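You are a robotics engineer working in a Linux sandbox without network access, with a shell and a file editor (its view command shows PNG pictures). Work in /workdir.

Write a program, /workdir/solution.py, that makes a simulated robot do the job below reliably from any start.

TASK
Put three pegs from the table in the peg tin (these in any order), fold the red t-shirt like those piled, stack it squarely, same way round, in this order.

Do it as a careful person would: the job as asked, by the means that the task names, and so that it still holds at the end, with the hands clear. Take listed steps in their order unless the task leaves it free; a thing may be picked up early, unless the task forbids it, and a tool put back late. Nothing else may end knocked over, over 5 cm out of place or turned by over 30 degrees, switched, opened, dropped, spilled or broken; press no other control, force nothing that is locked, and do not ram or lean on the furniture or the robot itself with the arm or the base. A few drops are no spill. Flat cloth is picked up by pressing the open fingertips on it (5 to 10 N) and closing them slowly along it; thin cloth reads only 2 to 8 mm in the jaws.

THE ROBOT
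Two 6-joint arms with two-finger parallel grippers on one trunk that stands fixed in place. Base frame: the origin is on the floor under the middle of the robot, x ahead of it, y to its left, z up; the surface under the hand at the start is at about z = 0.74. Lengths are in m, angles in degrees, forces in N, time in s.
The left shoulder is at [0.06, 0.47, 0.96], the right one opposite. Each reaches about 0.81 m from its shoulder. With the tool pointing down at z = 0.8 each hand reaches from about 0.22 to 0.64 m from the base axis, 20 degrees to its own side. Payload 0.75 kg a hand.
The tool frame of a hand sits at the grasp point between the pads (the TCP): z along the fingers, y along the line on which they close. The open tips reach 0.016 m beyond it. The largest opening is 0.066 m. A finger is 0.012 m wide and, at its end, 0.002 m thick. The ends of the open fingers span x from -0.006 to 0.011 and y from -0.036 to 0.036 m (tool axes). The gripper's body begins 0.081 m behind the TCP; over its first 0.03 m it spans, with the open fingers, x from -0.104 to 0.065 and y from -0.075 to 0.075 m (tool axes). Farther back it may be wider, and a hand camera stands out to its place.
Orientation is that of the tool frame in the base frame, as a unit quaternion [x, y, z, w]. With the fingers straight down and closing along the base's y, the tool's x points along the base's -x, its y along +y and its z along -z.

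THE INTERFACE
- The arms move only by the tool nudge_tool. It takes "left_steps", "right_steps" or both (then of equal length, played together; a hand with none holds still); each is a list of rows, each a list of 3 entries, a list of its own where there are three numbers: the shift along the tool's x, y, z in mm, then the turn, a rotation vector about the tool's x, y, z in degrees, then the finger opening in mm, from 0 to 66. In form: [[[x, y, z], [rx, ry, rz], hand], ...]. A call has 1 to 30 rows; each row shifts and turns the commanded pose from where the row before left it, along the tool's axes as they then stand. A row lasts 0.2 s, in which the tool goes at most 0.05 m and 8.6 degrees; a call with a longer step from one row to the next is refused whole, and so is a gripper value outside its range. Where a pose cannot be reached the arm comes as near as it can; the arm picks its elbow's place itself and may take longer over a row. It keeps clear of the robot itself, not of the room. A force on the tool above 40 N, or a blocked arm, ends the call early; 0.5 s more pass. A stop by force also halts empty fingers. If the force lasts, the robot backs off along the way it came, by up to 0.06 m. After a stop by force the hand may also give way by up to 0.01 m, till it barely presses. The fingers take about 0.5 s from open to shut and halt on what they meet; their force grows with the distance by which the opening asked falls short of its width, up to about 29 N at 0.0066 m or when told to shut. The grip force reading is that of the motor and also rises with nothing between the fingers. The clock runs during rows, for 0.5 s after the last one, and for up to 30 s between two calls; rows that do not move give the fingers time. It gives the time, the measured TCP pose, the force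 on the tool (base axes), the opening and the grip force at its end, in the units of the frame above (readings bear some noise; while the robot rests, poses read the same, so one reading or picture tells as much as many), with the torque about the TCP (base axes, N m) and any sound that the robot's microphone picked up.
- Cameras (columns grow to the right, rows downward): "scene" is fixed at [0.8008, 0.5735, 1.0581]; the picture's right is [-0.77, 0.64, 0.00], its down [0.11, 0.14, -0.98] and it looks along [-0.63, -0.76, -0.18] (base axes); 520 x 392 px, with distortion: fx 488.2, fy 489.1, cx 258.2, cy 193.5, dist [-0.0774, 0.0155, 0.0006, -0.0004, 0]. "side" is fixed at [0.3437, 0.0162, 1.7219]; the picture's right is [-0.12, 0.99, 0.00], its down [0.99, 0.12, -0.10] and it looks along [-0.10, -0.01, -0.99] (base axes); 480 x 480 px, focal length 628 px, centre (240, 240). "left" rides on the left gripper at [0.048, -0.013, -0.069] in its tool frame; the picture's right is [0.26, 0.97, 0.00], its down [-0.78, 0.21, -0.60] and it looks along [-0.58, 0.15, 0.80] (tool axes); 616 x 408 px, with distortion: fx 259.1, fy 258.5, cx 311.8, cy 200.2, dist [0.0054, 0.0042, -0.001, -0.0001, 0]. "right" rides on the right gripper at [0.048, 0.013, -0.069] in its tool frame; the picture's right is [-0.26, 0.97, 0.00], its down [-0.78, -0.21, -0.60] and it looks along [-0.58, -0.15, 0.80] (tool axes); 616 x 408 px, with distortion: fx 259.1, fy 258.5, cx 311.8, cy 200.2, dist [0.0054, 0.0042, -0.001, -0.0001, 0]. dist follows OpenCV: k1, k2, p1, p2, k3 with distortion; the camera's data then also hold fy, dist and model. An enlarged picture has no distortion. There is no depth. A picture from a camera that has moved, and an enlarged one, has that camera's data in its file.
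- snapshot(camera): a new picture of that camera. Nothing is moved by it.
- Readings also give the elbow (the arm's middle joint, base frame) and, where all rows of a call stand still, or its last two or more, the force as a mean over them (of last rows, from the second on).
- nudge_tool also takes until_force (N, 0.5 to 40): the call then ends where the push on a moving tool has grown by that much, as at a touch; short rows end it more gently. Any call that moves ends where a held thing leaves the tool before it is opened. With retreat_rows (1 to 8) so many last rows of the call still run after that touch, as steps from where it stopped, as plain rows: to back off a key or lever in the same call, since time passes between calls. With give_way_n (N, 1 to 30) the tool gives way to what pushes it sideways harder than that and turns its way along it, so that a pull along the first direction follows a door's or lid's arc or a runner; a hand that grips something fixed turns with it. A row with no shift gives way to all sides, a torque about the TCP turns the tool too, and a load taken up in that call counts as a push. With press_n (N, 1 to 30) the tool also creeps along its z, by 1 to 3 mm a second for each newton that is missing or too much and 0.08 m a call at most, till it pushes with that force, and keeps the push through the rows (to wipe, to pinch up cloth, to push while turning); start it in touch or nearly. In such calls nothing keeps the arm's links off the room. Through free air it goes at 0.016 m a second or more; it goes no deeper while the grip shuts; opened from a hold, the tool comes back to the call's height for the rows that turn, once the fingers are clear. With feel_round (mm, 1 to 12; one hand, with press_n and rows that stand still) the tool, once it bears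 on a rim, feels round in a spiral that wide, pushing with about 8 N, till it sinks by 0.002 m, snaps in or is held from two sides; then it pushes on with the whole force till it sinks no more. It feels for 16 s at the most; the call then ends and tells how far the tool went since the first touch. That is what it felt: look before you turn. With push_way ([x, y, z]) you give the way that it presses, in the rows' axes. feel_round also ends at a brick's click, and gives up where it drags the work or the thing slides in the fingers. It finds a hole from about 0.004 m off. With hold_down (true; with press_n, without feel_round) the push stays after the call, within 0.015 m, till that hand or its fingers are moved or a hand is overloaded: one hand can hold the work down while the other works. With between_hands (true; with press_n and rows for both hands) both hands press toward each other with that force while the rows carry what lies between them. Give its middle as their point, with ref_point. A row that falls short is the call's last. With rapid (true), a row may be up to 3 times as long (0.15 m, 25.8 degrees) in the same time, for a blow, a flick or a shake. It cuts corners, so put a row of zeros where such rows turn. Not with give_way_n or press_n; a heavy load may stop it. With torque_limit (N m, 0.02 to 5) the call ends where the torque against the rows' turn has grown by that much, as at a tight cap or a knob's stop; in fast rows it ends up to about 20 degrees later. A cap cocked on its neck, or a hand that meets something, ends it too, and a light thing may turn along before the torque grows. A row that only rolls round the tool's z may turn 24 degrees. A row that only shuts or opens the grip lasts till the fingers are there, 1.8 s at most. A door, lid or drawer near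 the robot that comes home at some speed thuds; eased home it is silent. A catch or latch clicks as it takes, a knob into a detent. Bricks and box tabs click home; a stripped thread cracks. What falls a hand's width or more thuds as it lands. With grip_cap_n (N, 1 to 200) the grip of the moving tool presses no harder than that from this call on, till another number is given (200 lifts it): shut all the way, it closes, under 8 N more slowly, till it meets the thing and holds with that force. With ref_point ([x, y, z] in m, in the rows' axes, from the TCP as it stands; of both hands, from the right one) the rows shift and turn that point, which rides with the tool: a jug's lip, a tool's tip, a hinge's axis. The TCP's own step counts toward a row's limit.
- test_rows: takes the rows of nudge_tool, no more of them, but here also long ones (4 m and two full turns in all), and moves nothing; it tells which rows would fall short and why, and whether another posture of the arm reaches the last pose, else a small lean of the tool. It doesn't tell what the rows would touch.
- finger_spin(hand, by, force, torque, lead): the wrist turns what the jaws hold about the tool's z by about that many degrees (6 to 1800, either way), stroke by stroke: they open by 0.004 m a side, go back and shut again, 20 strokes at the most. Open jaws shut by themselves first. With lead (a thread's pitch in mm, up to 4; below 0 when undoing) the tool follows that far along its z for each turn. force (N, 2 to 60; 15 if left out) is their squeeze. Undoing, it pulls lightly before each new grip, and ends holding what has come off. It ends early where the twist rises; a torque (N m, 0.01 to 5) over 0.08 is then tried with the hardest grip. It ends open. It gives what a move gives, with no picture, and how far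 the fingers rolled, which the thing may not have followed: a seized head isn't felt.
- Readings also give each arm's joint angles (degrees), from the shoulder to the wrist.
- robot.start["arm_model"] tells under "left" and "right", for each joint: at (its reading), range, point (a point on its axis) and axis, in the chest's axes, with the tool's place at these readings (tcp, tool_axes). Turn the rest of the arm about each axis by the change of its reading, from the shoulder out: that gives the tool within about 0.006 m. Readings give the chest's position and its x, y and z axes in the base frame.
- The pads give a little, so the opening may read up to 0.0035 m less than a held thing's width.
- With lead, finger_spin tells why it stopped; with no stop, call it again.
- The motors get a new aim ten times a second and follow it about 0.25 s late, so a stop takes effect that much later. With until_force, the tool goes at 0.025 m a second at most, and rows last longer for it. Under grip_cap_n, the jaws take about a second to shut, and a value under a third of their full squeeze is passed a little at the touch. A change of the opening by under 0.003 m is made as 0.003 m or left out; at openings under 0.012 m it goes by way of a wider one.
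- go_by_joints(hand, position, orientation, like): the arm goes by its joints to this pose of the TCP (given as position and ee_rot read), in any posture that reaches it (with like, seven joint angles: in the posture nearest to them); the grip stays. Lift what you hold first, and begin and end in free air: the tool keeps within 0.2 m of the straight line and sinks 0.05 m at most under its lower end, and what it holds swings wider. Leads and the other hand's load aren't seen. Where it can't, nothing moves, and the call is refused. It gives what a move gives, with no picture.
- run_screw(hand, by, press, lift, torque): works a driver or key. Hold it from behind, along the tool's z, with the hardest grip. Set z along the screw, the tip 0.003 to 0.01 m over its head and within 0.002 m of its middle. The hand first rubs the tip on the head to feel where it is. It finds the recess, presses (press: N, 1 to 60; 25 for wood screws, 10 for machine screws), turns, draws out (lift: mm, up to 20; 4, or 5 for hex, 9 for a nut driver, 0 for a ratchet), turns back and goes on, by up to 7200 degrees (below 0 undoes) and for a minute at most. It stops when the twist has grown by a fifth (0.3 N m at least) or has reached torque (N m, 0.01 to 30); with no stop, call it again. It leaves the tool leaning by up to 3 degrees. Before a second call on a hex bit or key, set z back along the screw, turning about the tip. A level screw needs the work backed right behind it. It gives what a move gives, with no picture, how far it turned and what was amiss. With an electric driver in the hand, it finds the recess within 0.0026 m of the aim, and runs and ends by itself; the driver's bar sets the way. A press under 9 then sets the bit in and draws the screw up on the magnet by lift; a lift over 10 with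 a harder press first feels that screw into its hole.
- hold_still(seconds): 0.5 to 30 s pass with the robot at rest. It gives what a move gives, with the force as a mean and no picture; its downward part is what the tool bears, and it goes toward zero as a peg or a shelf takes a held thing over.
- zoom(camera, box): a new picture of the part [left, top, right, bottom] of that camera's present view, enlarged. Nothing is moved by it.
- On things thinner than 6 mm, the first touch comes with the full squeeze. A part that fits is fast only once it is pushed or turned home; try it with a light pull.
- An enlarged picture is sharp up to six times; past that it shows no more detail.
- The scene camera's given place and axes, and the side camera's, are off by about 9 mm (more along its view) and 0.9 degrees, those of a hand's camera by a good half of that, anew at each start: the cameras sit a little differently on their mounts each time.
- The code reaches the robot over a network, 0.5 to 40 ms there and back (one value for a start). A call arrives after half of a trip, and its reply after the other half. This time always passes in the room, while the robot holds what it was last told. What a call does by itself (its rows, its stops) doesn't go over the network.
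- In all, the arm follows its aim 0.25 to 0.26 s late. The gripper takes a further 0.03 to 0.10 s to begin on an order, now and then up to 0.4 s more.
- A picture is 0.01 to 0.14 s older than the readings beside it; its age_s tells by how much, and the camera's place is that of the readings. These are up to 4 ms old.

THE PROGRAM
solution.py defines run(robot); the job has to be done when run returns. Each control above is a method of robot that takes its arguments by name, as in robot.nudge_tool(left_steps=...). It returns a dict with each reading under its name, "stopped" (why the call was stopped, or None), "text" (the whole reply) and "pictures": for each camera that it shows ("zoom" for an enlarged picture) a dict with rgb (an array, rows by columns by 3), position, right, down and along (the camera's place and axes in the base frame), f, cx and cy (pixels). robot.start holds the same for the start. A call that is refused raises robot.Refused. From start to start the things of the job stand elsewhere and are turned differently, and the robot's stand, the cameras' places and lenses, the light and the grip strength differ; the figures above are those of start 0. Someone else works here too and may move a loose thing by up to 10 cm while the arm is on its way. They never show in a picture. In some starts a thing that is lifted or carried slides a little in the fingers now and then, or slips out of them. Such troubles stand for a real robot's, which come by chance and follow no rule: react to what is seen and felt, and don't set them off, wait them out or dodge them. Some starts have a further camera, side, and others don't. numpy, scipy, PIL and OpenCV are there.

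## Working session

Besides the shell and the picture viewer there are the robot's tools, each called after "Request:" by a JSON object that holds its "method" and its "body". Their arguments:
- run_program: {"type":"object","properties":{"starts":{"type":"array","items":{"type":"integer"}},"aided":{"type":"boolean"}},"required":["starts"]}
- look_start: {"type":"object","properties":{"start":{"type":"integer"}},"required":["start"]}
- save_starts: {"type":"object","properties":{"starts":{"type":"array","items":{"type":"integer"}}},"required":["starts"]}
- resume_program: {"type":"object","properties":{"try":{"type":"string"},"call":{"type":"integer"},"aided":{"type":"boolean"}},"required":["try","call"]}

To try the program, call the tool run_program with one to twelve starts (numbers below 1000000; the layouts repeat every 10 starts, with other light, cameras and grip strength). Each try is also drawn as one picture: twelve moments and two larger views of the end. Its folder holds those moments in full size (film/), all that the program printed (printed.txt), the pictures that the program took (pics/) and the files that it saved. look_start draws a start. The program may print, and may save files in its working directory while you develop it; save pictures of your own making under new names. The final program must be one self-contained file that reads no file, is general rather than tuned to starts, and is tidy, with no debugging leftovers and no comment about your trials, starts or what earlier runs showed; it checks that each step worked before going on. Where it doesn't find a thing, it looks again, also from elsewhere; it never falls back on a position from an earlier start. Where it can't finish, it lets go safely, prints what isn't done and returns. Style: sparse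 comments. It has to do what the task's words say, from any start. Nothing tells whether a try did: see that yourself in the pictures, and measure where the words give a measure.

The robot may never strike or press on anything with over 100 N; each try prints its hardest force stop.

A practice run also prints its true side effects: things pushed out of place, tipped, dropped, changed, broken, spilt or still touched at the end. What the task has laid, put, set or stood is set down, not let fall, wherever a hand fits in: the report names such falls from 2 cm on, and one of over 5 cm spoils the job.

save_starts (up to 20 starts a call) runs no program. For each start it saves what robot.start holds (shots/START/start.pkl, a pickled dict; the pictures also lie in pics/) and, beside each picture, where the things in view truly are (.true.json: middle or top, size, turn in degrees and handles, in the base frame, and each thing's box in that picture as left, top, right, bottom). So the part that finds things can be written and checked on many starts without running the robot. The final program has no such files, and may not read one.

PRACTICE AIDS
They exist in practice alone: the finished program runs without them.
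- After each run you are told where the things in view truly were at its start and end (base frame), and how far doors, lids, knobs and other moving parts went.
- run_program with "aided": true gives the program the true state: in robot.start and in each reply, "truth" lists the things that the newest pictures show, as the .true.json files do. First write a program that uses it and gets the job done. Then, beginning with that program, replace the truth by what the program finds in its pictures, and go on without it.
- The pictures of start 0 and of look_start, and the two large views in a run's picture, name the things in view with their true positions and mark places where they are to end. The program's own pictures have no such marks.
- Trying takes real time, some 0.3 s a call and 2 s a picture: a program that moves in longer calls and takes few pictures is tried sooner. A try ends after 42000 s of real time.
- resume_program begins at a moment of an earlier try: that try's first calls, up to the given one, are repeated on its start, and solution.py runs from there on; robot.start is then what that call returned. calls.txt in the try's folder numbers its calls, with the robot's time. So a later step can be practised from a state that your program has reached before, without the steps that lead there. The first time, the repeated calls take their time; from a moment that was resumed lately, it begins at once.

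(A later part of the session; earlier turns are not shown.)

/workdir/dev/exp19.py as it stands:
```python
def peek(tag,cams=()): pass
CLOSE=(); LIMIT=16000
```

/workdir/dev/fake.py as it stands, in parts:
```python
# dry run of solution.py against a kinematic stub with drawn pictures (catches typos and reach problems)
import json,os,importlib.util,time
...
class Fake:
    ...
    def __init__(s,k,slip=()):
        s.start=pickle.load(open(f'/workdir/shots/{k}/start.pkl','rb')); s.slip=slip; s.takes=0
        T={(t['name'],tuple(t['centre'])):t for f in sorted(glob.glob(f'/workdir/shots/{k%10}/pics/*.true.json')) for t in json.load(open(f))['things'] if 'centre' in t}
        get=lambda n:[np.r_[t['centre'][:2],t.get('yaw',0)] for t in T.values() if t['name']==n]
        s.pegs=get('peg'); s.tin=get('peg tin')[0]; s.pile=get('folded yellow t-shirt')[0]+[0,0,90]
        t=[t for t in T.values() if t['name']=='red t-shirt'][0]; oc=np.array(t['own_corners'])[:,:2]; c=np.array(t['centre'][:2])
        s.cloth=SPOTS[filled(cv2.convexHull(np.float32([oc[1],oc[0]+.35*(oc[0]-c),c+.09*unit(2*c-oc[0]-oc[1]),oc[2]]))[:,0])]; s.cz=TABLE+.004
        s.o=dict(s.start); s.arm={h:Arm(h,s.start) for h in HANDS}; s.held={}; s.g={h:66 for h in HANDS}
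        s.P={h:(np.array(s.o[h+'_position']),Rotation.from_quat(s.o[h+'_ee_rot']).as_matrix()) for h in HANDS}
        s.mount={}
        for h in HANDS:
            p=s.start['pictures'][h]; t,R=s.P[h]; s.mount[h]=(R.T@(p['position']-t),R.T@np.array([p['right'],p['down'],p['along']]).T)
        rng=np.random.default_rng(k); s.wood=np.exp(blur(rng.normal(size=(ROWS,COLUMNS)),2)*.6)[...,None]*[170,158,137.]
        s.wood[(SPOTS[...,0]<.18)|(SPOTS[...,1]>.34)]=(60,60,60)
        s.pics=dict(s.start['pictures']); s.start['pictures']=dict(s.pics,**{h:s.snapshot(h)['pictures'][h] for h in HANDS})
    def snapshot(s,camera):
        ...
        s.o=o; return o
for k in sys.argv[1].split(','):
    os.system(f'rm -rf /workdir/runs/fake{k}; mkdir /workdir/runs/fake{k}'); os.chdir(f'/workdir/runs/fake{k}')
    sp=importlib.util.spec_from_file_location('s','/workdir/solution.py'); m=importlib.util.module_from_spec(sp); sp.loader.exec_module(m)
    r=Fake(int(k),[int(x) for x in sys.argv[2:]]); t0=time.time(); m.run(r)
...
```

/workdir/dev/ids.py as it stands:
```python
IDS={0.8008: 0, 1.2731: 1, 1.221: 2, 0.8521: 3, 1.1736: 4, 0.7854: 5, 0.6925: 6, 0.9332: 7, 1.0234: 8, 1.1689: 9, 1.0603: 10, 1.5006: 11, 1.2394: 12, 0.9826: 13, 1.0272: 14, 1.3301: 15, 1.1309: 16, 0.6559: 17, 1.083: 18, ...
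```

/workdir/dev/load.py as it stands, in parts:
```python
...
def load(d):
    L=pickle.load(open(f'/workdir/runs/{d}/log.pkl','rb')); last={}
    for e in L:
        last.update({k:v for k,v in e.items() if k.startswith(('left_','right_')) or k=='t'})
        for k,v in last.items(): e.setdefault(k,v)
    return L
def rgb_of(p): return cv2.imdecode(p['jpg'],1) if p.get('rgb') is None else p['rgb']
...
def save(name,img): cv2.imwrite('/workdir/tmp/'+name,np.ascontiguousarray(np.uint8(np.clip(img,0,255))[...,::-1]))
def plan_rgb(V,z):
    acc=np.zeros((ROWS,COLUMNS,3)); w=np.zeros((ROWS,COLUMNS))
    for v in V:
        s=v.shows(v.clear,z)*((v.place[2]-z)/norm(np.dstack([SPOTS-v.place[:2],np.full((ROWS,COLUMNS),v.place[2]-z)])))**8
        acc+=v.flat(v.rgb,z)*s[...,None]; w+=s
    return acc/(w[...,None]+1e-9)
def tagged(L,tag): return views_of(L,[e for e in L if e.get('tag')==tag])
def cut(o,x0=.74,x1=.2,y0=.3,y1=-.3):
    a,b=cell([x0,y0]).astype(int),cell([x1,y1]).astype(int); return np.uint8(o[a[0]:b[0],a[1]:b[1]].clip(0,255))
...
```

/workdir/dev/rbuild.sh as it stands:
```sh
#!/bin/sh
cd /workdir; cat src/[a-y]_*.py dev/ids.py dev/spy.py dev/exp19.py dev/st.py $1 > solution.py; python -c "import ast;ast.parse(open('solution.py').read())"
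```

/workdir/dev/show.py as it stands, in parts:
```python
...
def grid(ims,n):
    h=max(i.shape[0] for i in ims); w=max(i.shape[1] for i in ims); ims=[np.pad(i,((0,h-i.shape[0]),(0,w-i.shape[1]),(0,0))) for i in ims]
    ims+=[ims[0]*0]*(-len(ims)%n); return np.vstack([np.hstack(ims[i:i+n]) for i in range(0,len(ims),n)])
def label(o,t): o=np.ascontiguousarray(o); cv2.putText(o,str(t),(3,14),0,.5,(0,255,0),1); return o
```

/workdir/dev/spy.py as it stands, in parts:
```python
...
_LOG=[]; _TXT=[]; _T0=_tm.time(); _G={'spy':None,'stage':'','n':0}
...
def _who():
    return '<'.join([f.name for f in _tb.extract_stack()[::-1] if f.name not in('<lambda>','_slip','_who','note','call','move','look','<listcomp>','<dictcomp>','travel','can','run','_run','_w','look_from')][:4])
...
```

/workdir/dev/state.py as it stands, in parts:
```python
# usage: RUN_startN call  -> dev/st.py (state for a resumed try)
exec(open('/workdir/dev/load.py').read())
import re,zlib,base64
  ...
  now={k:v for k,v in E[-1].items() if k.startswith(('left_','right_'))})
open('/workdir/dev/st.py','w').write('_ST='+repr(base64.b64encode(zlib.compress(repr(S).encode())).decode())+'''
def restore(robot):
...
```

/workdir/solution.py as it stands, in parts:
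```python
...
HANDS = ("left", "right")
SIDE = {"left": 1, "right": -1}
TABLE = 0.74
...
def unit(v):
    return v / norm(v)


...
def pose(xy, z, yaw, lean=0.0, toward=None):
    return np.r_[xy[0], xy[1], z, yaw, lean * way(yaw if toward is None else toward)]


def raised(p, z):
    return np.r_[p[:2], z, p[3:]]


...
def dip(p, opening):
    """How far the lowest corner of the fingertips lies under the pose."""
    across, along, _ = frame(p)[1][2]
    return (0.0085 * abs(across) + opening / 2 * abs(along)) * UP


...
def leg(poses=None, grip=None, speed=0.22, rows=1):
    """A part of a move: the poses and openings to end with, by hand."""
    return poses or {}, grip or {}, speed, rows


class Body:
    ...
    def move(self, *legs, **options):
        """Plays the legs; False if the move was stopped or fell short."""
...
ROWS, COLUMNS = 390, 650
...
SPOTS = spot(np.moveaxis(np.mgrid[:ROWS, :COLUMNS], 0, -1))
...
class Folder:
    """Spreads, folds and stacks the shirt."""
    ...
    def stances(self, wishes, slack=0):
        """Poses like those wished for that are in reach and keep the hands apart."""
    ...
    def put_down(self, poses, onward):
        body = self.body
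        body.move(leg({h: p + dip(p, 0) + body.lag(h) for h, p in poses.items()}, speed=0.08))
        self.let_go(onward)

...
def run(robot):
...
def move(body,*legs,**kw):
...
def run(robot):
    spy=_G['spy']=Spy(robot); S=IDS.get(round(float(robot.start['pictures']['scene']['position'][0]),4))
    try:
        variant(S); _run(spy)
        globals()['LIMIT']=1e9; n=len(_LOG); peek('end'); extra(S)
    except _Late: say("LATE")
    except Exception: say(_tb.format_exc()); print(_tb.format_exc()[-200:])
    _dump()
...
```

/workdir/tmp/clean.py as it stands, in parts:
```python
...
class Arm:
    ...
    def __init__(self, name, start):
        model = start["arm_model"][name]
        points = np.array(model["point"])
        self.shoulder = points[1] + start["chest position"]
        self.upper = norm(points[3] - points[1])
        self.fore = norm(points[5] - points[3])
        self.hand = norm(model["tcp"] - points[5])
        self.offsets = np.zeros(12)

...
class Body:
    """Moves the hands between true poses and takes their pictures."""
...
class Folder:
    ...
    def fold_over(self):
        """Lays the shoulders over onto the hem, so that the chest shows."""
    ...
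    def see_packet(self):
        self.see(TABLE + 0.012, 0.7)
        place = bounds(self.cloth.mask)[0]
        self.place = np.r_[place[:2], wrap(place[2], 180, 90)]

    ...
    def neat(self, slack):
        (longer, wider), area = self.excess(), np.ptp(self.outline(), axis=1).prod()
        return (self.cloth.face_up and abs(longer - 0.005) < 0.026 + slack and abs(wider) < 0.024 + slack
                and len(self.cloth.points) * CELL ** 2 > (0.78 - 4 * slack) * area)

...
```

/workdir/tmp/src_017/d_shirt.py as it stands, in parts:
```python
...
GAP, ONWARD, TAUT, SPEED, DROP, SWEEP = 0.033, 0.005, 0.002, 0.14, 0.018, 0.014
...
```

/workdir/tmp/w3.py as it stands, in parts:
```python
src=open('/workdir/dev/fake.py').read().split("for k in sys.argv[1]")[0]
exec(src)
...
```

```bash
cd /workdir && cat > dev/rfake.py <<'EOF'
src=open('/workdir/dev/fake.py').read(); exec(src[:src.index("for k in sys.argv[1].split")])
os.system('rm -rf /workdir/runs/fakeR; mkdir /workdir/runs/fakeR'); os.chdir('/workdir/runs/fakeR')
sp=importlib.util.spec_from_file_location('s','/workdir/solution.py'); m=importlib.util.module_from_spec(sp); sp.loader.exec_module(m)
import zlib,base64
S=eval(zlib.decompress(base64.b64decode(m._ST))); r=Fake(41)
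r.zoom=lambda camera,box:{'pictures':{'zoom':r.pics['scene']},'text':'','stopped':None}
for h in HANDS:
    r.P[h]=tuple(map(np.array,S['sent'][h])); r.arm[h].offsets=np.array(S['arms'][h]['offsets'])
    r.o[h+'_position']=r.P[h][0].tolist(); r.o[h+'_ee_rot']=Rotation.from_matrix(r.P[h][1]).as_quat().tolist()
r.cloth=SPOTS[np.unpackbits(np.frombuffer(S['mask'],np.uint8))[:ROWS*COLUMNS].reshape(ROWS,COLUMNS)>0]; r.start=dict(r.o)
m.run(r); print(open('log.txt').read()[:int(sys.argv[1]) if len(sys.argv)>1 else 2500])
EOF
timeout 300 python dev/rfake.py | cut -c1-220
```

```text
RESUMED {left:[0.36, 0.166, 1.02, -45.001, -5.657, 5.657], right:[0.36, -0.154, 1.02, 45.0, -5.657, -5.657]} {left:[0.36, 0.166, 1.02, -45.001, -5.657, 5.657], right:[0.36, -0.154, 1.02, 45.0, -5.657, -5.657]} (stopped t
#1 take<take_end<take_shoulders<fold_over rows 16 t 3.7 real 1  
     l [0.26, 0.079, 0.802] [-129.0, -7.0, -9.0] e [0.0, -0.0, 0.0] F [0.0, 0.0, 0.5] w 43.0 
     r [0.267, -0.071, 0.803] [-55.0, -14.0, 20.0] e [0.0, 0.0, 0.0] F [0.7, 1.2, -0.3] w 43.0
#2 pinch<take<take_end<take_shoulders rows 5 t 5.2 real 1  
     l [0.26, 0.079, 0.736] [-129.0, -7.0, -9.0] e [-0.0, 0.0, 6.0] F [0.0, 0.0, 0.5] w 43.0 
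     r [0.267, -0.071, 0.737] [-55.0, -14.0, 20.0] e [-0.0, 0.0, 1.0] F [0.7, 1.2, -0.3] w 43.0
#3 pinch<take<take_end<take_shoulders rows 6 t 6.9 real 1  
     l [0.273, 0.068, 0.74] [-129.0, -7.0, -9.0] e [-0.0, 0.0, 2.0] F [0.0, 0.0, 0.5] w 3.0 
     r [0.281, -0.061, 0.741] [-55.0, -14.0, 20.0] e [0.0, -0.0, 0.0] F [0.7, 1.2, -0.3] w 3.0
TAKE take_end<take_shoulders<fold_over<trial ({left:([0.25, 0.08] [0.878, -0.478]), right:([0.259, -0.077] [0.815, 0.58])} 0.031 0.043 20 {left:-118.541, right:-54.541} 0.06 (0.003 0.002 0.002)) -> {left:[0.273, 0.068, 0
#4 lay_over<fold_over<trial<<module> rows 22 t 11.8 real 1  
     l [0.668, 0.088, 0.782] [-90.0, 27.0, -33.0] e [-0.0, 0.0, 0.0] F [0.0, 0.0, 0.5] w 3.0 
     r [0.677, -0.05, 0.782] [-90.0, 43.0, 29.0] e [0.0, -0.0, 0.0] F [0.7, 1.2, -0.3] w 3.0
#5 put_down<lay_over<fold_over<trial rows 1 t 12.5 real 1  
     l [0.668, 0.088, 0.774] [-90.0, 27.0, -33.0] e [-0.0, 0.0, 0.0] F [0.0, 0.0, 0.5] w 3.0 
     r [0.677, -0.05, 0.774] [-90.0, 43.0, 29.0] e [0.0, 0.0, 0.0] F [0.7, 1.2, -0.3] w 3.0
#6 let_go<put_down<lay_over<fold_over rows 6 t 14.2 real 1  
     l [0.694, 0.089, 0.859] [-90.0, 30.0, -35.0] e [0.0, 0.0, 0.0] F [0.0, 0.0, 0.5] w 22.0 
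     r [0.703, -0.049, 0.859] [-90.0, 45.0, 30.0] e [0.0, 0.0, 0.0] F [0.7, 1.2, -0.3] w 22.0
#7 see<see_packet<trial<<module> rows 14 t 17.5 real 1  
     l [0.27, 0.146, 1.07] [-0.0, -8.0, 0.0] e [-0.0, 0.0, 0.0] F [0.0, 0.0, 0.5] w 66.0 
     r [0.27, -0.134, 1.07] [-0.0
```

Request:
{"method": "resume_program", "body": {"try": "023_start71", "call": 227}}

```text
start 71: the program ran to its end; ended at 310 s after 15 calls; force stops 0; side effects: peg tin was pushed out of place; picture: runs/024_start71/film.png
truly, at the start (base frame, m): peg middle [0.227, -0.165, 0.748], turned -128.0 degrees; peg tin top [0.693, -0.176, 0.744], turned -46.0 degrees; peg middle [0.265, -0.265, 0.748], turned 54.0 degrees; peg middle [0.33, -0.16, 0.748], turned 71.0 degrees; red t-shirt middle [0.376, 0.122, 0.773], its own corners (two of the hem, then the upper outer ends) [[0.3, 0.065, 0.742], [0.337, 0.237, 0.745], [0.393, 0.188, 0.741], [0.371, 0.101, 0.741]], the middle of its top edge [0.413, 0.178, 0.742], 18% lying open; folded yellow t-shirt middle [0.427, -0.459, 0.771], turned -95.0 degrees; folded blue t-shirt middle [0.425, -0.472, 0.75], turned -97.0 degrees; peg jaw middle [0.254, -0.263, 0.748], turned to -0.0 degrees (shut 0.0, open 17.0); peg jaw middle [0.319, -0.162, 0.748], turned to -0.0 degrees (shut 0.0, open 17.0); peg jaw middle [0.238, -0.168, 0.748], turned to -0.0 degrees (shut 0.0, open 17.0); peg tin middle [0.693, -0.176, 0.76], turned -46.0 degrees
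truly, at the end (base frame, m): peg middle [0.693, -0.298, 0.752], turned 12.0 degrees; peg tin top [0.702, -0.319, 0.744], turned -45.0 degrees; peg middle [0.731, -0.337, 0.752], turned 15.0 degrees; peg middle [0.704, -0.311, 0.752], turned -162.0 degrees; red t-shirt middle [0.594, 0.01, 0.757], its own corners (two of the hem, then the upper outer ends) [[0.633, 0.026, 0.748], [0.635, -0.006, 0.748], [0.61, -0.09, 0.759], [0.576, 0.016, 0.745]], the middle of its top edge [0.71, 0.005, 0.748], 26% lying open; folded yellow t-shirt middle [0.427, -0.459, 0.771], turned -95.0 degrees; folded blue t-shirt middle [0.425, -0.472, 0.75], turned -97.0 degrees; peg jaw middle [0.686, -0.289, 0.752], turned to -0.0 degrees (shut 0.0, open 17.0)
truly, parts that move: peg jaw turns from 0 (shut) to 17 (open) degrees: -0 at the start, -0 to -0 on the way, -0 at the end; peg jaw turns from 0 (shut) to 17 (open) degrees: -0 at the start, -0 to -0 on the way, -0 at the end; peg jaw turns from 0 (shut) to 17 (open) degrees: -0 at the start, -0 to -0 on the way, -0 at the end; peg jaw turns from 0 (shut) to 17 (open) degrees: -0 at the start, -0 to -0 on the way, -0 at the end; peg jaw turns from 0 (shut) to 17 (open) degrees: -0 at the start, -0 to -0 on the way, -0 at the end; peg jaw turns from 0 (shut) to 17 (open) degrees: -0 at the start, -0 to -0 on the way, -0 at the end; peg jaw turns from 0 (shut) to 17 (open) degrees: -0 at the start, -0 to -0 on the way, -0 at the end; peg jaw turns from 0 (shut) to 17 (open) degrees: -0 at the start, -0 to -0 on the way, -0 at the end
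```

```bash
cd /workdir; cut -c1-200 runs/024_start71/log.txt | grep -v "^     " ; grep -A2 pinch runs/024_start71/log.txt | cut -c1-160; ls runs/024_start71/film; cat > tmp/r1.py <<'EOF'
exec(open('/workdir/dev/load.py').read())
# packets of resumed tries: RUN_startN,... 
import zlib,base64
S=eval(zlib.decompress(base64.b64decode(open('/workdir/dev/st.py').read().split("'")[1])))
L0=pickle.load(open('/workdir/shots/1/start.pkl','rb'))
ims=[]; size=int(sys.argv[2]) if len(sys.argv)>2 else 380; cols=int(sys.argv[3]) if len(sys.argv)>3 else 4
for d in sys.argv[1].split(','):
    L=load(d if '_' in d else d+'_start71'); L[0].update({k:L0[k] for k in('arm_model','chest position')})
    for tag in dict.fromkeys(e['tag'] for e in L if e.get('tag') and 'right' in e['pictures']):
        V=tagged(L,tag); pk='packet' in tag
        o=np.uint8(plan_rgb(V,.755 if pk else .746)); o=cut(o,.78,.42,.18,-.18) if pk else cut(o,.76,.2,.28,-.28)
        ims.append(label(cv2.resize(o,(size,size),interpolation=cv2.INTER_CUBIC),f'{d} {tag}'))
ims+=[np.zeros_like(ims[0])]*(-len(ims)%cols if len(ims)>cols else 0)
save('a.png',grid(ims,min(cols,len(ims))))
EOF
python tmp/r1.py 024
```

```text
RESUMED {left:[0.361, 0.165, 1.018, -44.072, -6.162, 5.679], right:[0.366, -0.154, 1.015, 43.974, -6.127, -6.34]} {left:[0.36, 0.166, 1.02, -45.001, -5.657, 5.657], right:[0.36, -0.154, 1.02, 45.0, -5
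#1 take<take_end<take_shoulders<fold_over rows 16 t 292.1 real 2101  
#2 pinch<take<take_end<take_shoulders rows 5 t 293.6 real 2117  
#3 pinch<take<take_end<take_shoulders rows 6 t 295.3 real 2150  
TAKE take_end<take_shoulders<fold_over<trial ({left:([0.25, 0.08] [0.878, -0.478]), right:([0.259, -0.077] [0.815, 0.58])} 0.031 0.043 20 {left:-118.541, right:-54.541} 0.06 (0.003 0.002 0.002)) -> {l
#4 lay_over<fold_over<trial<<module> rows 22 t 300.5 real 2243  
#5 put_down<lay_over<fold_over<trial rows 1 t 301.3 real 2266  
#6 let_go<put_down<lay_over<fold_over rows 6 t 303.1 real 2309  
#7 see<see_packet<trial<<module> rows 14 t 306.4 real 2344  
#10 see<see_packet<trial<<module> rows 4 t 307.9 real 2352  
#13 see<see_packet<trial<<module> rows 6 t 309.7 real 2360  
SEE 1.see_packet  place [0.23, -0.002, -176.541] pile [0.429, -0.46, -3.177]
NEAT True [0.011, 0.001] fill 0.791 True
#2 pinch<take<take_end<take_shoulders rows 5 t 293.6 real 2117  
     l [0.256, 0.081, 0.727] [-129.0, -7.0, -9.0] e [7.0, -6.0, 16.0] F [-0.8, 3.7, 13.4] w 41.4 
     r [0.26, -0.073, 0.733] [-55.0, -14.0, 20.0] e [10.0, 1.0, 10.0] F [-2.1, -5.9, 13.0] w 43.8
#3 pinch<take<take_end<take_shoulders rows 6 t 295.3 real 2150  
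     l [0.269, 0.07, 0.731] [-129.0, -7.0, -9.0] e [1.0, -7.0, 13.0] F [-2.9, 3.9, 8.5] w 4.2 
     r [0.274, -0.063, 0.737] [-55.0, -14.0, 20.0] e [5.0, 2.0, 7.0] F [-4.1, -3.1, 7.5] w 3.9
00_0s.png
01_32s.png
02_52s.png
03_75s.png
04_92s.png
05_110s.png
06_133s.png
07_156s.png
08_184s.png
09_232s.png
10_273s.png
11_310s.png
```

View /workdir/tmp/a.png

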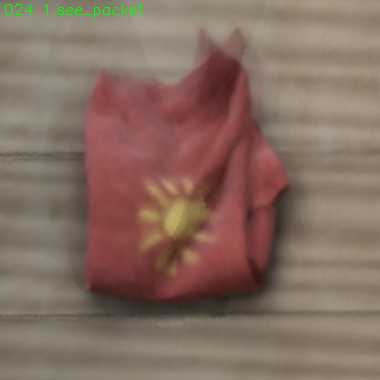

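```bash
cd /workdir && ls runs/023_start71/pics | head -8 && python - <<'EOF'
import json,numpy as np
j=json.load(open('/workdir/runs/023_start71/pics/000_scene.json')); print(j)
for p in ([.45,0,.96],[.72,0,.74],[.72,-.12,.74],[.3,.1,.74],[.45,.12,.74],[.55,0,.83]):
    d=np.array(p)-j['position']; z=d@j['along']; print(p,j['cx']+j['f']*(d@j['right'])/z,j['cy']+j['f']*(d@j['down'])/z)
EOF
cat > dev/r2.py <<'EOF'
def shot(f,tag,cams=('right',)):
    spy=_G['spy']; spy.zoom(camera='scene',box=[60,170,330,372]); _LOG[-1]['shot']=tag
    for c in cams: spy.snapshot(camera=c); _LOG[-1]['shot']=tag
def trial(room,f):
    mv=Body.move
    def stepped(body,*legs,**k):
        who=_who()
        if 'lay_over' not in who: return mv(body,*legs,**k)
        for i,l in enumerate(legs):
            ok=mv(body,l,**k); shot(f,f"{who.split('<')[1]}{i}",HANDS)
        return ok
    Body.move=stepped
    f.fold_over(); f.see_packet(); f.neat(0)
EOF
bash dev/rbuild.sh dev/r2.py; timeout 300 python dev/rfake.py 100000 | grep -v "^   " | cut -c1-120 | tail -12
```

```text
000_left.json
000_left.png
000_right.json
000_right.png
000_scene.json
000_scene.png
000_side.json
000_side.png
{'position': [1.2124, 0.1258, 1.1816], 'right': [-0.2931, 0.9561, 0.0], 'down': [0.3779, 0.1159, -0.9185], 'along': [-0.8782, -0.2693, -0.3953], 'f': 488.2, 'cx': 258.2, 'cy': 193.5, 'fy': 489.1, 'dist': [-0.0774, 0.0155, 0.0006, -0.0004, 0], 'model': 'radial', 'age_s': 0.122}
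[0.45, 0, 0.96] 321.8819929354156 132.30554219313618
[0.72, 0, 0.74] 276.51702700134393 349.6277324366746
[0.72, -0.12, 0.74] 192.4329028448533 332.0466436952388
[0.3, 0.1, 0.74] 378.79030856585604 222.22395991339283
[0.45, 0.12, 0.74] 384.0010036017762 260.94347236338314
[0.55, 0, 0.83] 305.993601665339 231.05281895176572
#20 stepped<lay_over<fold_over<trial rows 4 t 13.0 real 2  
#24 stepped<lay_over<fold_over<trial rows 4 t 14.3 real 3  
#28 stepped<put_down<lay_over<fold_over rows 1 t 15.0 real 3  
#32 stepped<let_go<put_down<lay_over rows 2 t 15.9 real 3  
#36 stepped<let_go<put_down<lay_over rows 2 t 16.8 real 4  
#40 stepped<let_go<put_down<lay_over rows 2 t 17.7 real 4  
#44 stepped<see<see_packet<trial rows 14 t 21.0 real 5  
#47 stepped<see<see_packet<trial rows 4 t 22.3 real 5  
#50 stepped<see<see_packet<trial rows 6 t 24.0 real 6  
SEE 1.see_packet  place [0.23, -0.002, -176.541] pile [0.429, -0.46, -3.177]
NEAT False [-0.005, -0.027] fill 0.922 True
```

```bash
cd /workdir && sed -i 's/box=\[60,170,330,372\]/box=[185,125,415,355]/' dev/r2.py && bash dev/rbuild.sh dev/r2.py && cat > tmp/r2.py <<'EOF'
exec(open('/workdir/dev/load.py').read())
ims=[]; cam=sys.argv[2]; size=int(sys.argv[3]); cols=int(sys.argv[4])
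for d in sys.argv[1].split(','):
    L=load(d if '_' in d else d+'_start71')
    for e in L:
        if e.get('shot') and cam in e['pictures']:
            im=rgb_of(e['pictures'][cam]); ims.append(label(cv2.resize(im,(size,size*im.shape[0]//im.shape[1]),interpolation=cv2.INTER_AREA),f"{d} {e['shot']}"))
ims+=[np.zeros_like(ims[0])]*(-len(ims)%cols)
save('b.png',grid(ims,cols))
EOF
```

```text
(no output)
```

Request:
{"method": "resume_program", "body": {"try": "023_start71", "call": 227}}

```text
start 71: the program ran to its end; ended at 315 s after 52 calls; force stops 0; side effects: peg tin was pushed out of place; picture: runs/025_start71/film.png
truly, at the start (base frame, m): peg middle [0.227, -0.165, 0.748], turned -128.0 degrees; peg tin top [0.693, -0.176, 0.744], turned -46.0 degrees; peg middle [0.265, -0.265, 0.748], turned 54.0 degrees; peg middle [0.33, -0.16, 0.748], turned 71.0 degrees; red t-shirt middle [0.376, 0.122, 0.773], its own corners (two of the hem, then the upper outer ends) [[0.3, 0.065, 0.742], [0.337, 0.237, 0.745], [0.393, 0.188, 0.741], [0.371, 0.101, 0.741]], the middle of its top edge [0.413, 0.178, 0.742], 18% lying open; folded yellow t-shirt middle [0.427, -0.459, 0.771], turned -95.0 degrees; folded blue t-shirt middle [0.425, -0.472, 0.75], turned -97.0 degrees; peg jaw middle [0.254, -0.263, 0.748], turned to -0.0 degrees (shut 0.0, open 17.0); peg jaw middle [0.319, -0.162, 0.748], turned to -0.0 degrees (shut 0.0, open 17.0); peg jaw middle [0.238, -0.168, 0.748], turned to -0.0 degrees (shut 0.0, open 17.0); peg tin middle [0.693, -0.176, 0.76], turned -46.0 degrees
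truly, at the end (base frame, m): peg middle [0.693, -0.298, 0.752], turned 12.0 degrees; peg tin top [0.702, -0.319, 0.744], turned -45.0 degrees; peg middle [0.731, -0.337, 0.752], turned 15.0 degrees; peg middle [0.704, -0.311, 0.752], turned -162.0 degrees; red t-shirt middle [0.591, 0.009, 0.758], its own corners (two of the hem, then the upper outer ends) [[0.619, 0.023, 0.754], [0.63, -0.005, 0.751], [0.584, -0.09, 0.75], [0.579, 0.035, 0.745]], the middle of its top edge [0.713, 0.004, 0.742], 27% lying open; folded yellow t-shirt middle [0.427, -0.459, 0.771], turned -95.0 degrees; folded blue t-shirt middle [0.425, -0.472, 0.75], turned -97.0 degrees; peg jaw middle [0.686, -0.289, 0.752], turned to -0.0 degrees (shut 0.0, open 17.0)
truly, parts that move: peg jaw turns from 0 (shut) to 17 (open) degrees: -0 at the start, -0 to -0 on the way, -0 at the end; peg jaw turns from 0 (shut) to 17 (open) degrees: -0 at the start, -0 to -0 on the way, -0 at the end; peg jaw turns from 0 (shut) to 17 (open) degrees: -0 at the start, -0 to -0 on the way, -0 at the end; peg jaw turns from 0 (shut) to 17 (open) degrees: -0 at the start, -0 to -0 on the way, -0 at the end; peg jaw turns from 0 (shut) to 17 (open) degrees: -0 at the start, -0 to -0 on the way, -0 at the end; peg jaw turns from 0 (shut) to 17 (open) degrees: -0 at the start, -0 to -0 on the way, -0 at the end; peg jaw turns from 0 (shut) to 17 (open) degrees: -0 at the start, -0 to -0 on the way, -0 at the end
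```

```bash
cd /workdir; grep -E "NEAT|Trace|REFUSED" runs/025_start71/log.txt; python tmp/r2.py 025 zoom 340 5
```

```text
NEAT True [0.01, -0.002] fill 0.819 True
```

View /workdir/tmp/b.png

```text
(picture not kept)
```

```bash
cd /workdir; cat > dev/arc.py <<'EOF'
def shot(f,tag,cams=()):
    spy=_G['spy']; spy.zoom(camera='scene',box=[185,125,415,355]); _LOG[-1]['shot']=tag
def lay_over(self, held, spots, height, sweep, yaws=None):
    ends = self.stances({h: pose(spots[h], TABLE + height, yaws[h]) for h, p in held.items()})
    inward = unit((held["right"] - held["left"])[:2])
    def at(t, z, narrow, aside=0):
        return leg({h: raised(p + t * (ends[h] - p), TABLE + z) + dip(ends[h], 0)
                    + np.r_[(SIDE[h] * narrow - aside) * inward, 0, 0, SIDE[h] * 420 * narrow * inward] for h, p in held.items()}, speed=SPEED, rows=2)
    legs = [at(*a) for a in ARC]
    for a, b in zip([0] + CUTS, CUTS + [99]):
        self.body.move(*legs[a:b]); shot(self, f'arc{b}')
    self.put_down(ends, {h: sweep * unit(spots[h] - p[:2]) for h, p in held.items()}); shot(self, 'end')
Folder.lay_over = lay_over; SPEED = .15; CUTS = []
def trial(room,f):
    f.fold_over(); f.see_packet(); f.neat(0)
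EOF
mk(){ (cat dev/arc.py; echo "$2") > dev/v_$1.py; bash dev/rbuild.sh dev/v_$1.py; cp solution.py tmp/v_$1.py; timeout 300 python dev/rfake.py 100000 | grep -E "GAP|REACH|Trace|Error|NEAT" | cut -c1-250; }
mk narrow "ARC=[(.02,.038,0),(.2,.108,0),(.42,.195,.018),(.6,.178,.03),(.8,.092,.022),(1,.038,0)]"
mk low "ARC=[(.02,.038,0),(.2,.09,0),(.42,.115,0),(.6,.10,0),(.8,.06,0),(1,.038,0)]"
mk both "ARC=[(.02,.038,0),(.2,.10,.005),(.42,.145,.022),(.6,.13,.028),(.8,.075,.02),(1,.038,0)]"
cp tmp/v_narrow.py solution.py
```

```text
NEAT False [-0.005, -0.027] fill 0.922 True
NEAT False [-0.005, -0.027] fill 0.922 True
NEAT False [-0.005, -0.027] fill 0.922 True
```

Request:
{"method": "resume_program", "body": {"try": "023_start71", "call": 227}}

```text
start 71: the program ran to its end; ended at 310 s after 17 calls; force stops 0; side effects: peg tin was pushed out of place; picture: runs/026_start71/film.png
truly, at the start (base frame, m): peg middle [0.227, -0.165, 0.748], turned -128.0 degrees; peg tin top [0.693, -0.176, 0.744], turned -46.0 degrees; peg middle [0.265, -0.265, 0.748], turned 54.0 degrees; peg middle [0.33, -0.16, 0.748], turned 71.0 degrees; red t-shirt middle [0.376, 0.122, 0.773], its own corners (two of the hem, then the upper outer ends) [[0.3, 0.065, 0.742], [0.337, 0.237, 0.745], [0.393, 0.188, 0.741], [0.371, 0.101, 0.741]], the middle of its top edge [0.413, 0.178, 0.742], 18% lying open; folded yellow t-shirt middle [0.427, -0.459, 0.771], turned -95.0 degrees; folded blue t-shirt middle [0.425, -0.472, 0.75], turned -97.0 degrees; peg jaw middle [0.254, -0.263, 0.748], turned to -0.0 degrees (shut 0.0, open 17.0); peg jaw middle [0.319, -0.162, 0.748], turned to -0.0 degrees (shut 0.0, open 17.0); peg jaw middle [0.238, -0.168, 0.748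], turned to -0.0 degrees (shut 0.0, open 17.0); peg tin middle [0.693, -0.176, 0.76], turned -46.0 degrees
truly, at the end (base frame, m): peg middle [0.693, -0.298, 0.752], turned 12.0 degrees; peg tin top [0.702, -0.319, 0.744], turned -45.0 degrees; peg middle [0.731, -0.337, 0.752], turned 15.0 degrees; peg middle [0.704, -0.311, 0.752], turned -162.0 degrees; red t-shirt middle [0.601, 0.011, 0.757], its own corners (two of the hem, then the upper outer ends) [[0.644, 0.034, 0.749], [0.646, 0.003, 0.748], [0.64, -0.017, 0.749], [0.58, -0.002, 0.753]], the middle of its top edge [0.709, 0.002, 0.744], 24% lying open; folded yellow t-shirt middle [0.427, -0.459, 0.771], turned -95.0 degrees; folded blue t-shirt middle [0.425, -0.472, 0.75], turned -97.0 degrees; peg jaw middle [0.686, -0.289, 0.752], turned to -0.0 degrees (shut 0.0, open 17.0)
truly, parts that move: peg jaw turns from 0 (shut) to 17 (open) degrees: -0 at the start, -0 to -0 on the way, -0 at the end; peg jaw turns from 0 (shut) to 17 (open) degrees: -0 at the start, -0 to -0 on the way, -0 at the end; peg jaw turns from 0 (shut) to 17 (open) degrees: -0 at the start, -0 to -0 on the way, -0 at the end; peg jaw turns from 0 (shut) to 17 (open) degrees: -0 at the start, -0 to -0 on the way, -0 at the end; peg jaw turns from 0 (shut) to 17 (open) degrees: -0 at the start, -0 to -0 on the way, -0 at the end; peg jaw turns from 0 (shut) to 17 (open) degrees: -0 at the start, -0 to -0 on the way, -0 at the end; peg jaw turns from 0 (shut) to 17 (open) degrees: -0 at the start, -0 to -0 on the way, -0 at the end
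```

```bash
cd /workdir; cp tmp/v_low.py solution.py
```

```text
(no output)
```

Request:
{"method": "resume_program", "body": {"try": "023_start71", "call": 227}}

```text
start 71: the program ran to its end; ended at 309 s after 17 calls; force stops 0; side effects: peg tin was pushed out of place; picture: runs/027_start71/film.png
truly, at the start (base frame, m): peg middle [0.227, -0.165, 0.748], turned -128.0 degrees; peg tin top [0.693, -0.176, 0.744], turned -46.0 degrees; peg middle [0.265, -0.265, 0.748], turned 54.0 degrees; peg middle [0.33, -0.16, 0.748], turned 71.0 degrees; red t-shirt middle [0.376, 0.122, 0.773], its own corners (two of the hem, then the upper outer ends) [[0.3, 0.065, 0.742], [0.337, 0.237, 0.745], [0.393, 0.188, 0.741], [0.371, 0.101, 0.741]], the middle of its top edge [0.413, 0.178, 0.742], 18% lying open; folded yellow t-shirt middle [0.427, -0.459, 0.771], turned -95.0 degrees; folded blue t-shirt middle [0.425, -0.472, 0.75], turned -97.0 degrees; peg jaw middle [0.254, -0.263, 0.748], turned to -0.0 degrees (shut 0.0, open 17.0); peg jaw middle [0.319, -0.162, 0.748], turned to -0.0 degrees (shut 0.0, open 17.0); peg jaw middle [0.238, -0.168, 0.748], turned to -0.0 degrees (shut 0.0, open 17.0); peg tin middle [0.693, -0.176, 0.76], turned -46.0 degrees
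truly, at the end (base frame, m): peg middle [0.693, -0.298, 0.752], turned 12.0 degrees; peg tin top [0.702, -0.319, 0.744], turned -45.0 degrees; peg middle [0.731, -0.337, 0.752], turned 15.0 degrees; peg middle [0.704, -0.311, 0.752], turned -162.0 degrees; red t-shirt middle [0.611, 0.009, 0.758], its own corners (two of the hem, then the upper outer ends) [[0.668, 0.024, 0.755], [0.676, -0.003, 0.752], [0.611, 0.015, 0.745], [0.59, -0.005, 0.755]], the middle of its top edge [0.662, 0.007, 0.789], 23% lying open; folded yellow t-shirt middle [0.427, -0.459, 0.771], turned -95.0 degrees; folded blue t-shirt middle [0.425, -0.472, 0.75], turned -97.0 degrees; peg jaw middle [0.686, -0.289, 0.752], turned to -0.0 degrees (shut 0.0, open 17.0)
truly, parts that move: peg jaw turns from 0 (shut) to 17 (open) degrees: -0 at the start, -0 to -0 on the way, -0 at the end; peg jaw turns from 0 (shut) to 17 (open) degrees: -0 at the start, -0 to -0 on the way, -0 at the end; peg jaw turns from 0 (shut) to 17 (open) degrees: -0 at the start, -0 to -0 on the way, -0 at the end; peg jaw turns from 0 (shut) to 17 (open) degrees: -0 at the start, -0 to -0 on the way, -0 at the end; peg jaw turns from 0 (shut) to 17 (open) degrees: -0 at the start, -0 to -0 on the way, -0 at the end; peg jaw turns from 0 (shut) to 17 (open) degrees: -0 at the start, -0 to -0 on the way, -0 at the end; peg jaw turns from 0 (shut) to 17 (open) degrees: -0 at the start, -0 to -0 on the way, -0 at the end
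```

```bash
cd /workdir; cp tmp/v_both.py solution.py
```

```text
(no output)
```

Request:
{"method": "resume_program", "body": {"try": "023_start71", "call": 227}}

```text
start 71: the program ran to its end; ended at 310 s after 17 calls; force stops 0; side effects: peg tin was pushed out of place; picture: runs/028_start71/film.png
truly, at the start (base frame, m): peg middle [0.227, -0.165, 0.748], turned -128.0 degrees; peg tin top [0.693, -0.176, 0.744], turned -46.0 degrees; peg middle [0.265, -0.265, 0.748], turned 54.0 degrees; peg middle [0.33, -0.16, 0.748], turned 71.0 degrees; red t-shirt middle [0.376, 0.122, 0.773], its own corners (two of the hem, then the upper outer ends) [[0.3, 0.065, 0.742], [0.337, 0.237, 0.745], [0.393, 0.188, 0.741], [0.371, 0.101, 0.741]], the middle of its top edge [0.413, 0.178, 0.742], 18% lying open; folded yellow t-shirt middle [0.427, -0.459, 0.771], turned -95.0 degrees; folded blue t-shirt middle [0.425, -0.472, 0.75], turned -97.0 degrees; peg jaw middle [0.254, -0.263, 0.748], turned to -0.0 degrees (shut 0.0, open 17.0); peg jaw middle [0.319, -0.162, 0.748], turned to -0.0 degrees (shut 0.0, open 17.0); peg jaw middle [0.238, -0.168, 0.748], turned to -0.0 degrees (shut 0.0, open 17.0); peg tin middle [0.693, -0.176, 0.76], turned -46.0 degrees
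truly, at the end (base frame, m): peg middle [0.693, -0.298, 0.752], turned 12.0 degrees; peg tin top [0.702, -0.319, 0.744], turned -45.0 degrees; peg middle [0.731, -0.337, 0.752], turned 15.0 degrees; peg middle [0.704, -0.311, 0.752], turned -162.0 degrees; red t-shirt middle [0.605, 0.009, 0.757], its own corners (two of the hem, then the upper outer ends) [[0.656, 0.028, 0.752], [0.663, -0.007, 0.752], [0.615, -0.001, 0.745], [0.589, -0.007, 0.759]], the middle of its top edge [0.676, 0.009, 0.785], 23% lying open; folded yellow t-shirt middle [0.427, -0.459, 0.771], turned -95.0 degrees; folded blue t-shirt middle [0.425, -0.472, 0.75], turned -97.0 degrees; peg jaw middle [0.686, -0.289, 0.752], turned to -0.0 degrees (shut 0.0, open 17.0)
truly, parts that move: peg jaw turns from 0 (shut) to 17 (open) degrees: -0 at the start, -0 to -0 on the way, -0 at the end; peg jaw turns from 0 (shut) to 17 (open) degrees: -0 at the start, -0 to -0 on the way, -0 at the end; peg jaw turns from 0 (shut) to 17 (open) degrees: -0 at the start, -0 to -0 on the way, -0 at the end; peg jaw turns from 0 (shut) to 17 (open) degrees: -0 at the start, -0 to -0 on the way, -0 at the end; peg jaw turns from 0 (shut) to 17 (open) degrees: -0 at the start, -0 to -0 on the way, -0 at the end; peg jaw turns from 0 (shut) to 17 (open) degrees: -0 at the start, -0 to -0 on the way, -0 at the end; peg jaw turns from 0 (shut) to 17 (open) degrees: -0 at the start, -0 to -0 on the way, -0 at the end
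```

```bash
cd /workdir; grep -E "NEAT|Trace|REFUSED|FAILED" runs/02[678]_start71/log.txt | cut -c1-200; python tmp/r1.py 025,026,027,028 400; python tmp/r2.py 026,027,028 zoom 266 6; python - <<'EOF'
import cv2,numpy as np
a,b=cv2.imread('/workdir/tmp/a.png'),cv2.imread('/workdir/tmp/b.png'); w=max(a.shape[1],b.shape[1])
p=lambda x:np.pad(x,((0,0),(0,w-x.shape[1]),(0,0))); cv2.imwrite('/workdir/tmp/a.png',np.vstack([p(a),p(b)]))
EOF
```

```text
runs/026_start71/log.txt:NEAT True [0.003, -0.013] fill 0.84 True
runs/027_start71/log.txt:NEAT True [-0.014, -0.012] fill 0.873 True
runs/028_start71/log.txt:NEAT True [-0.001, -0.011] fill 0.835 True
```

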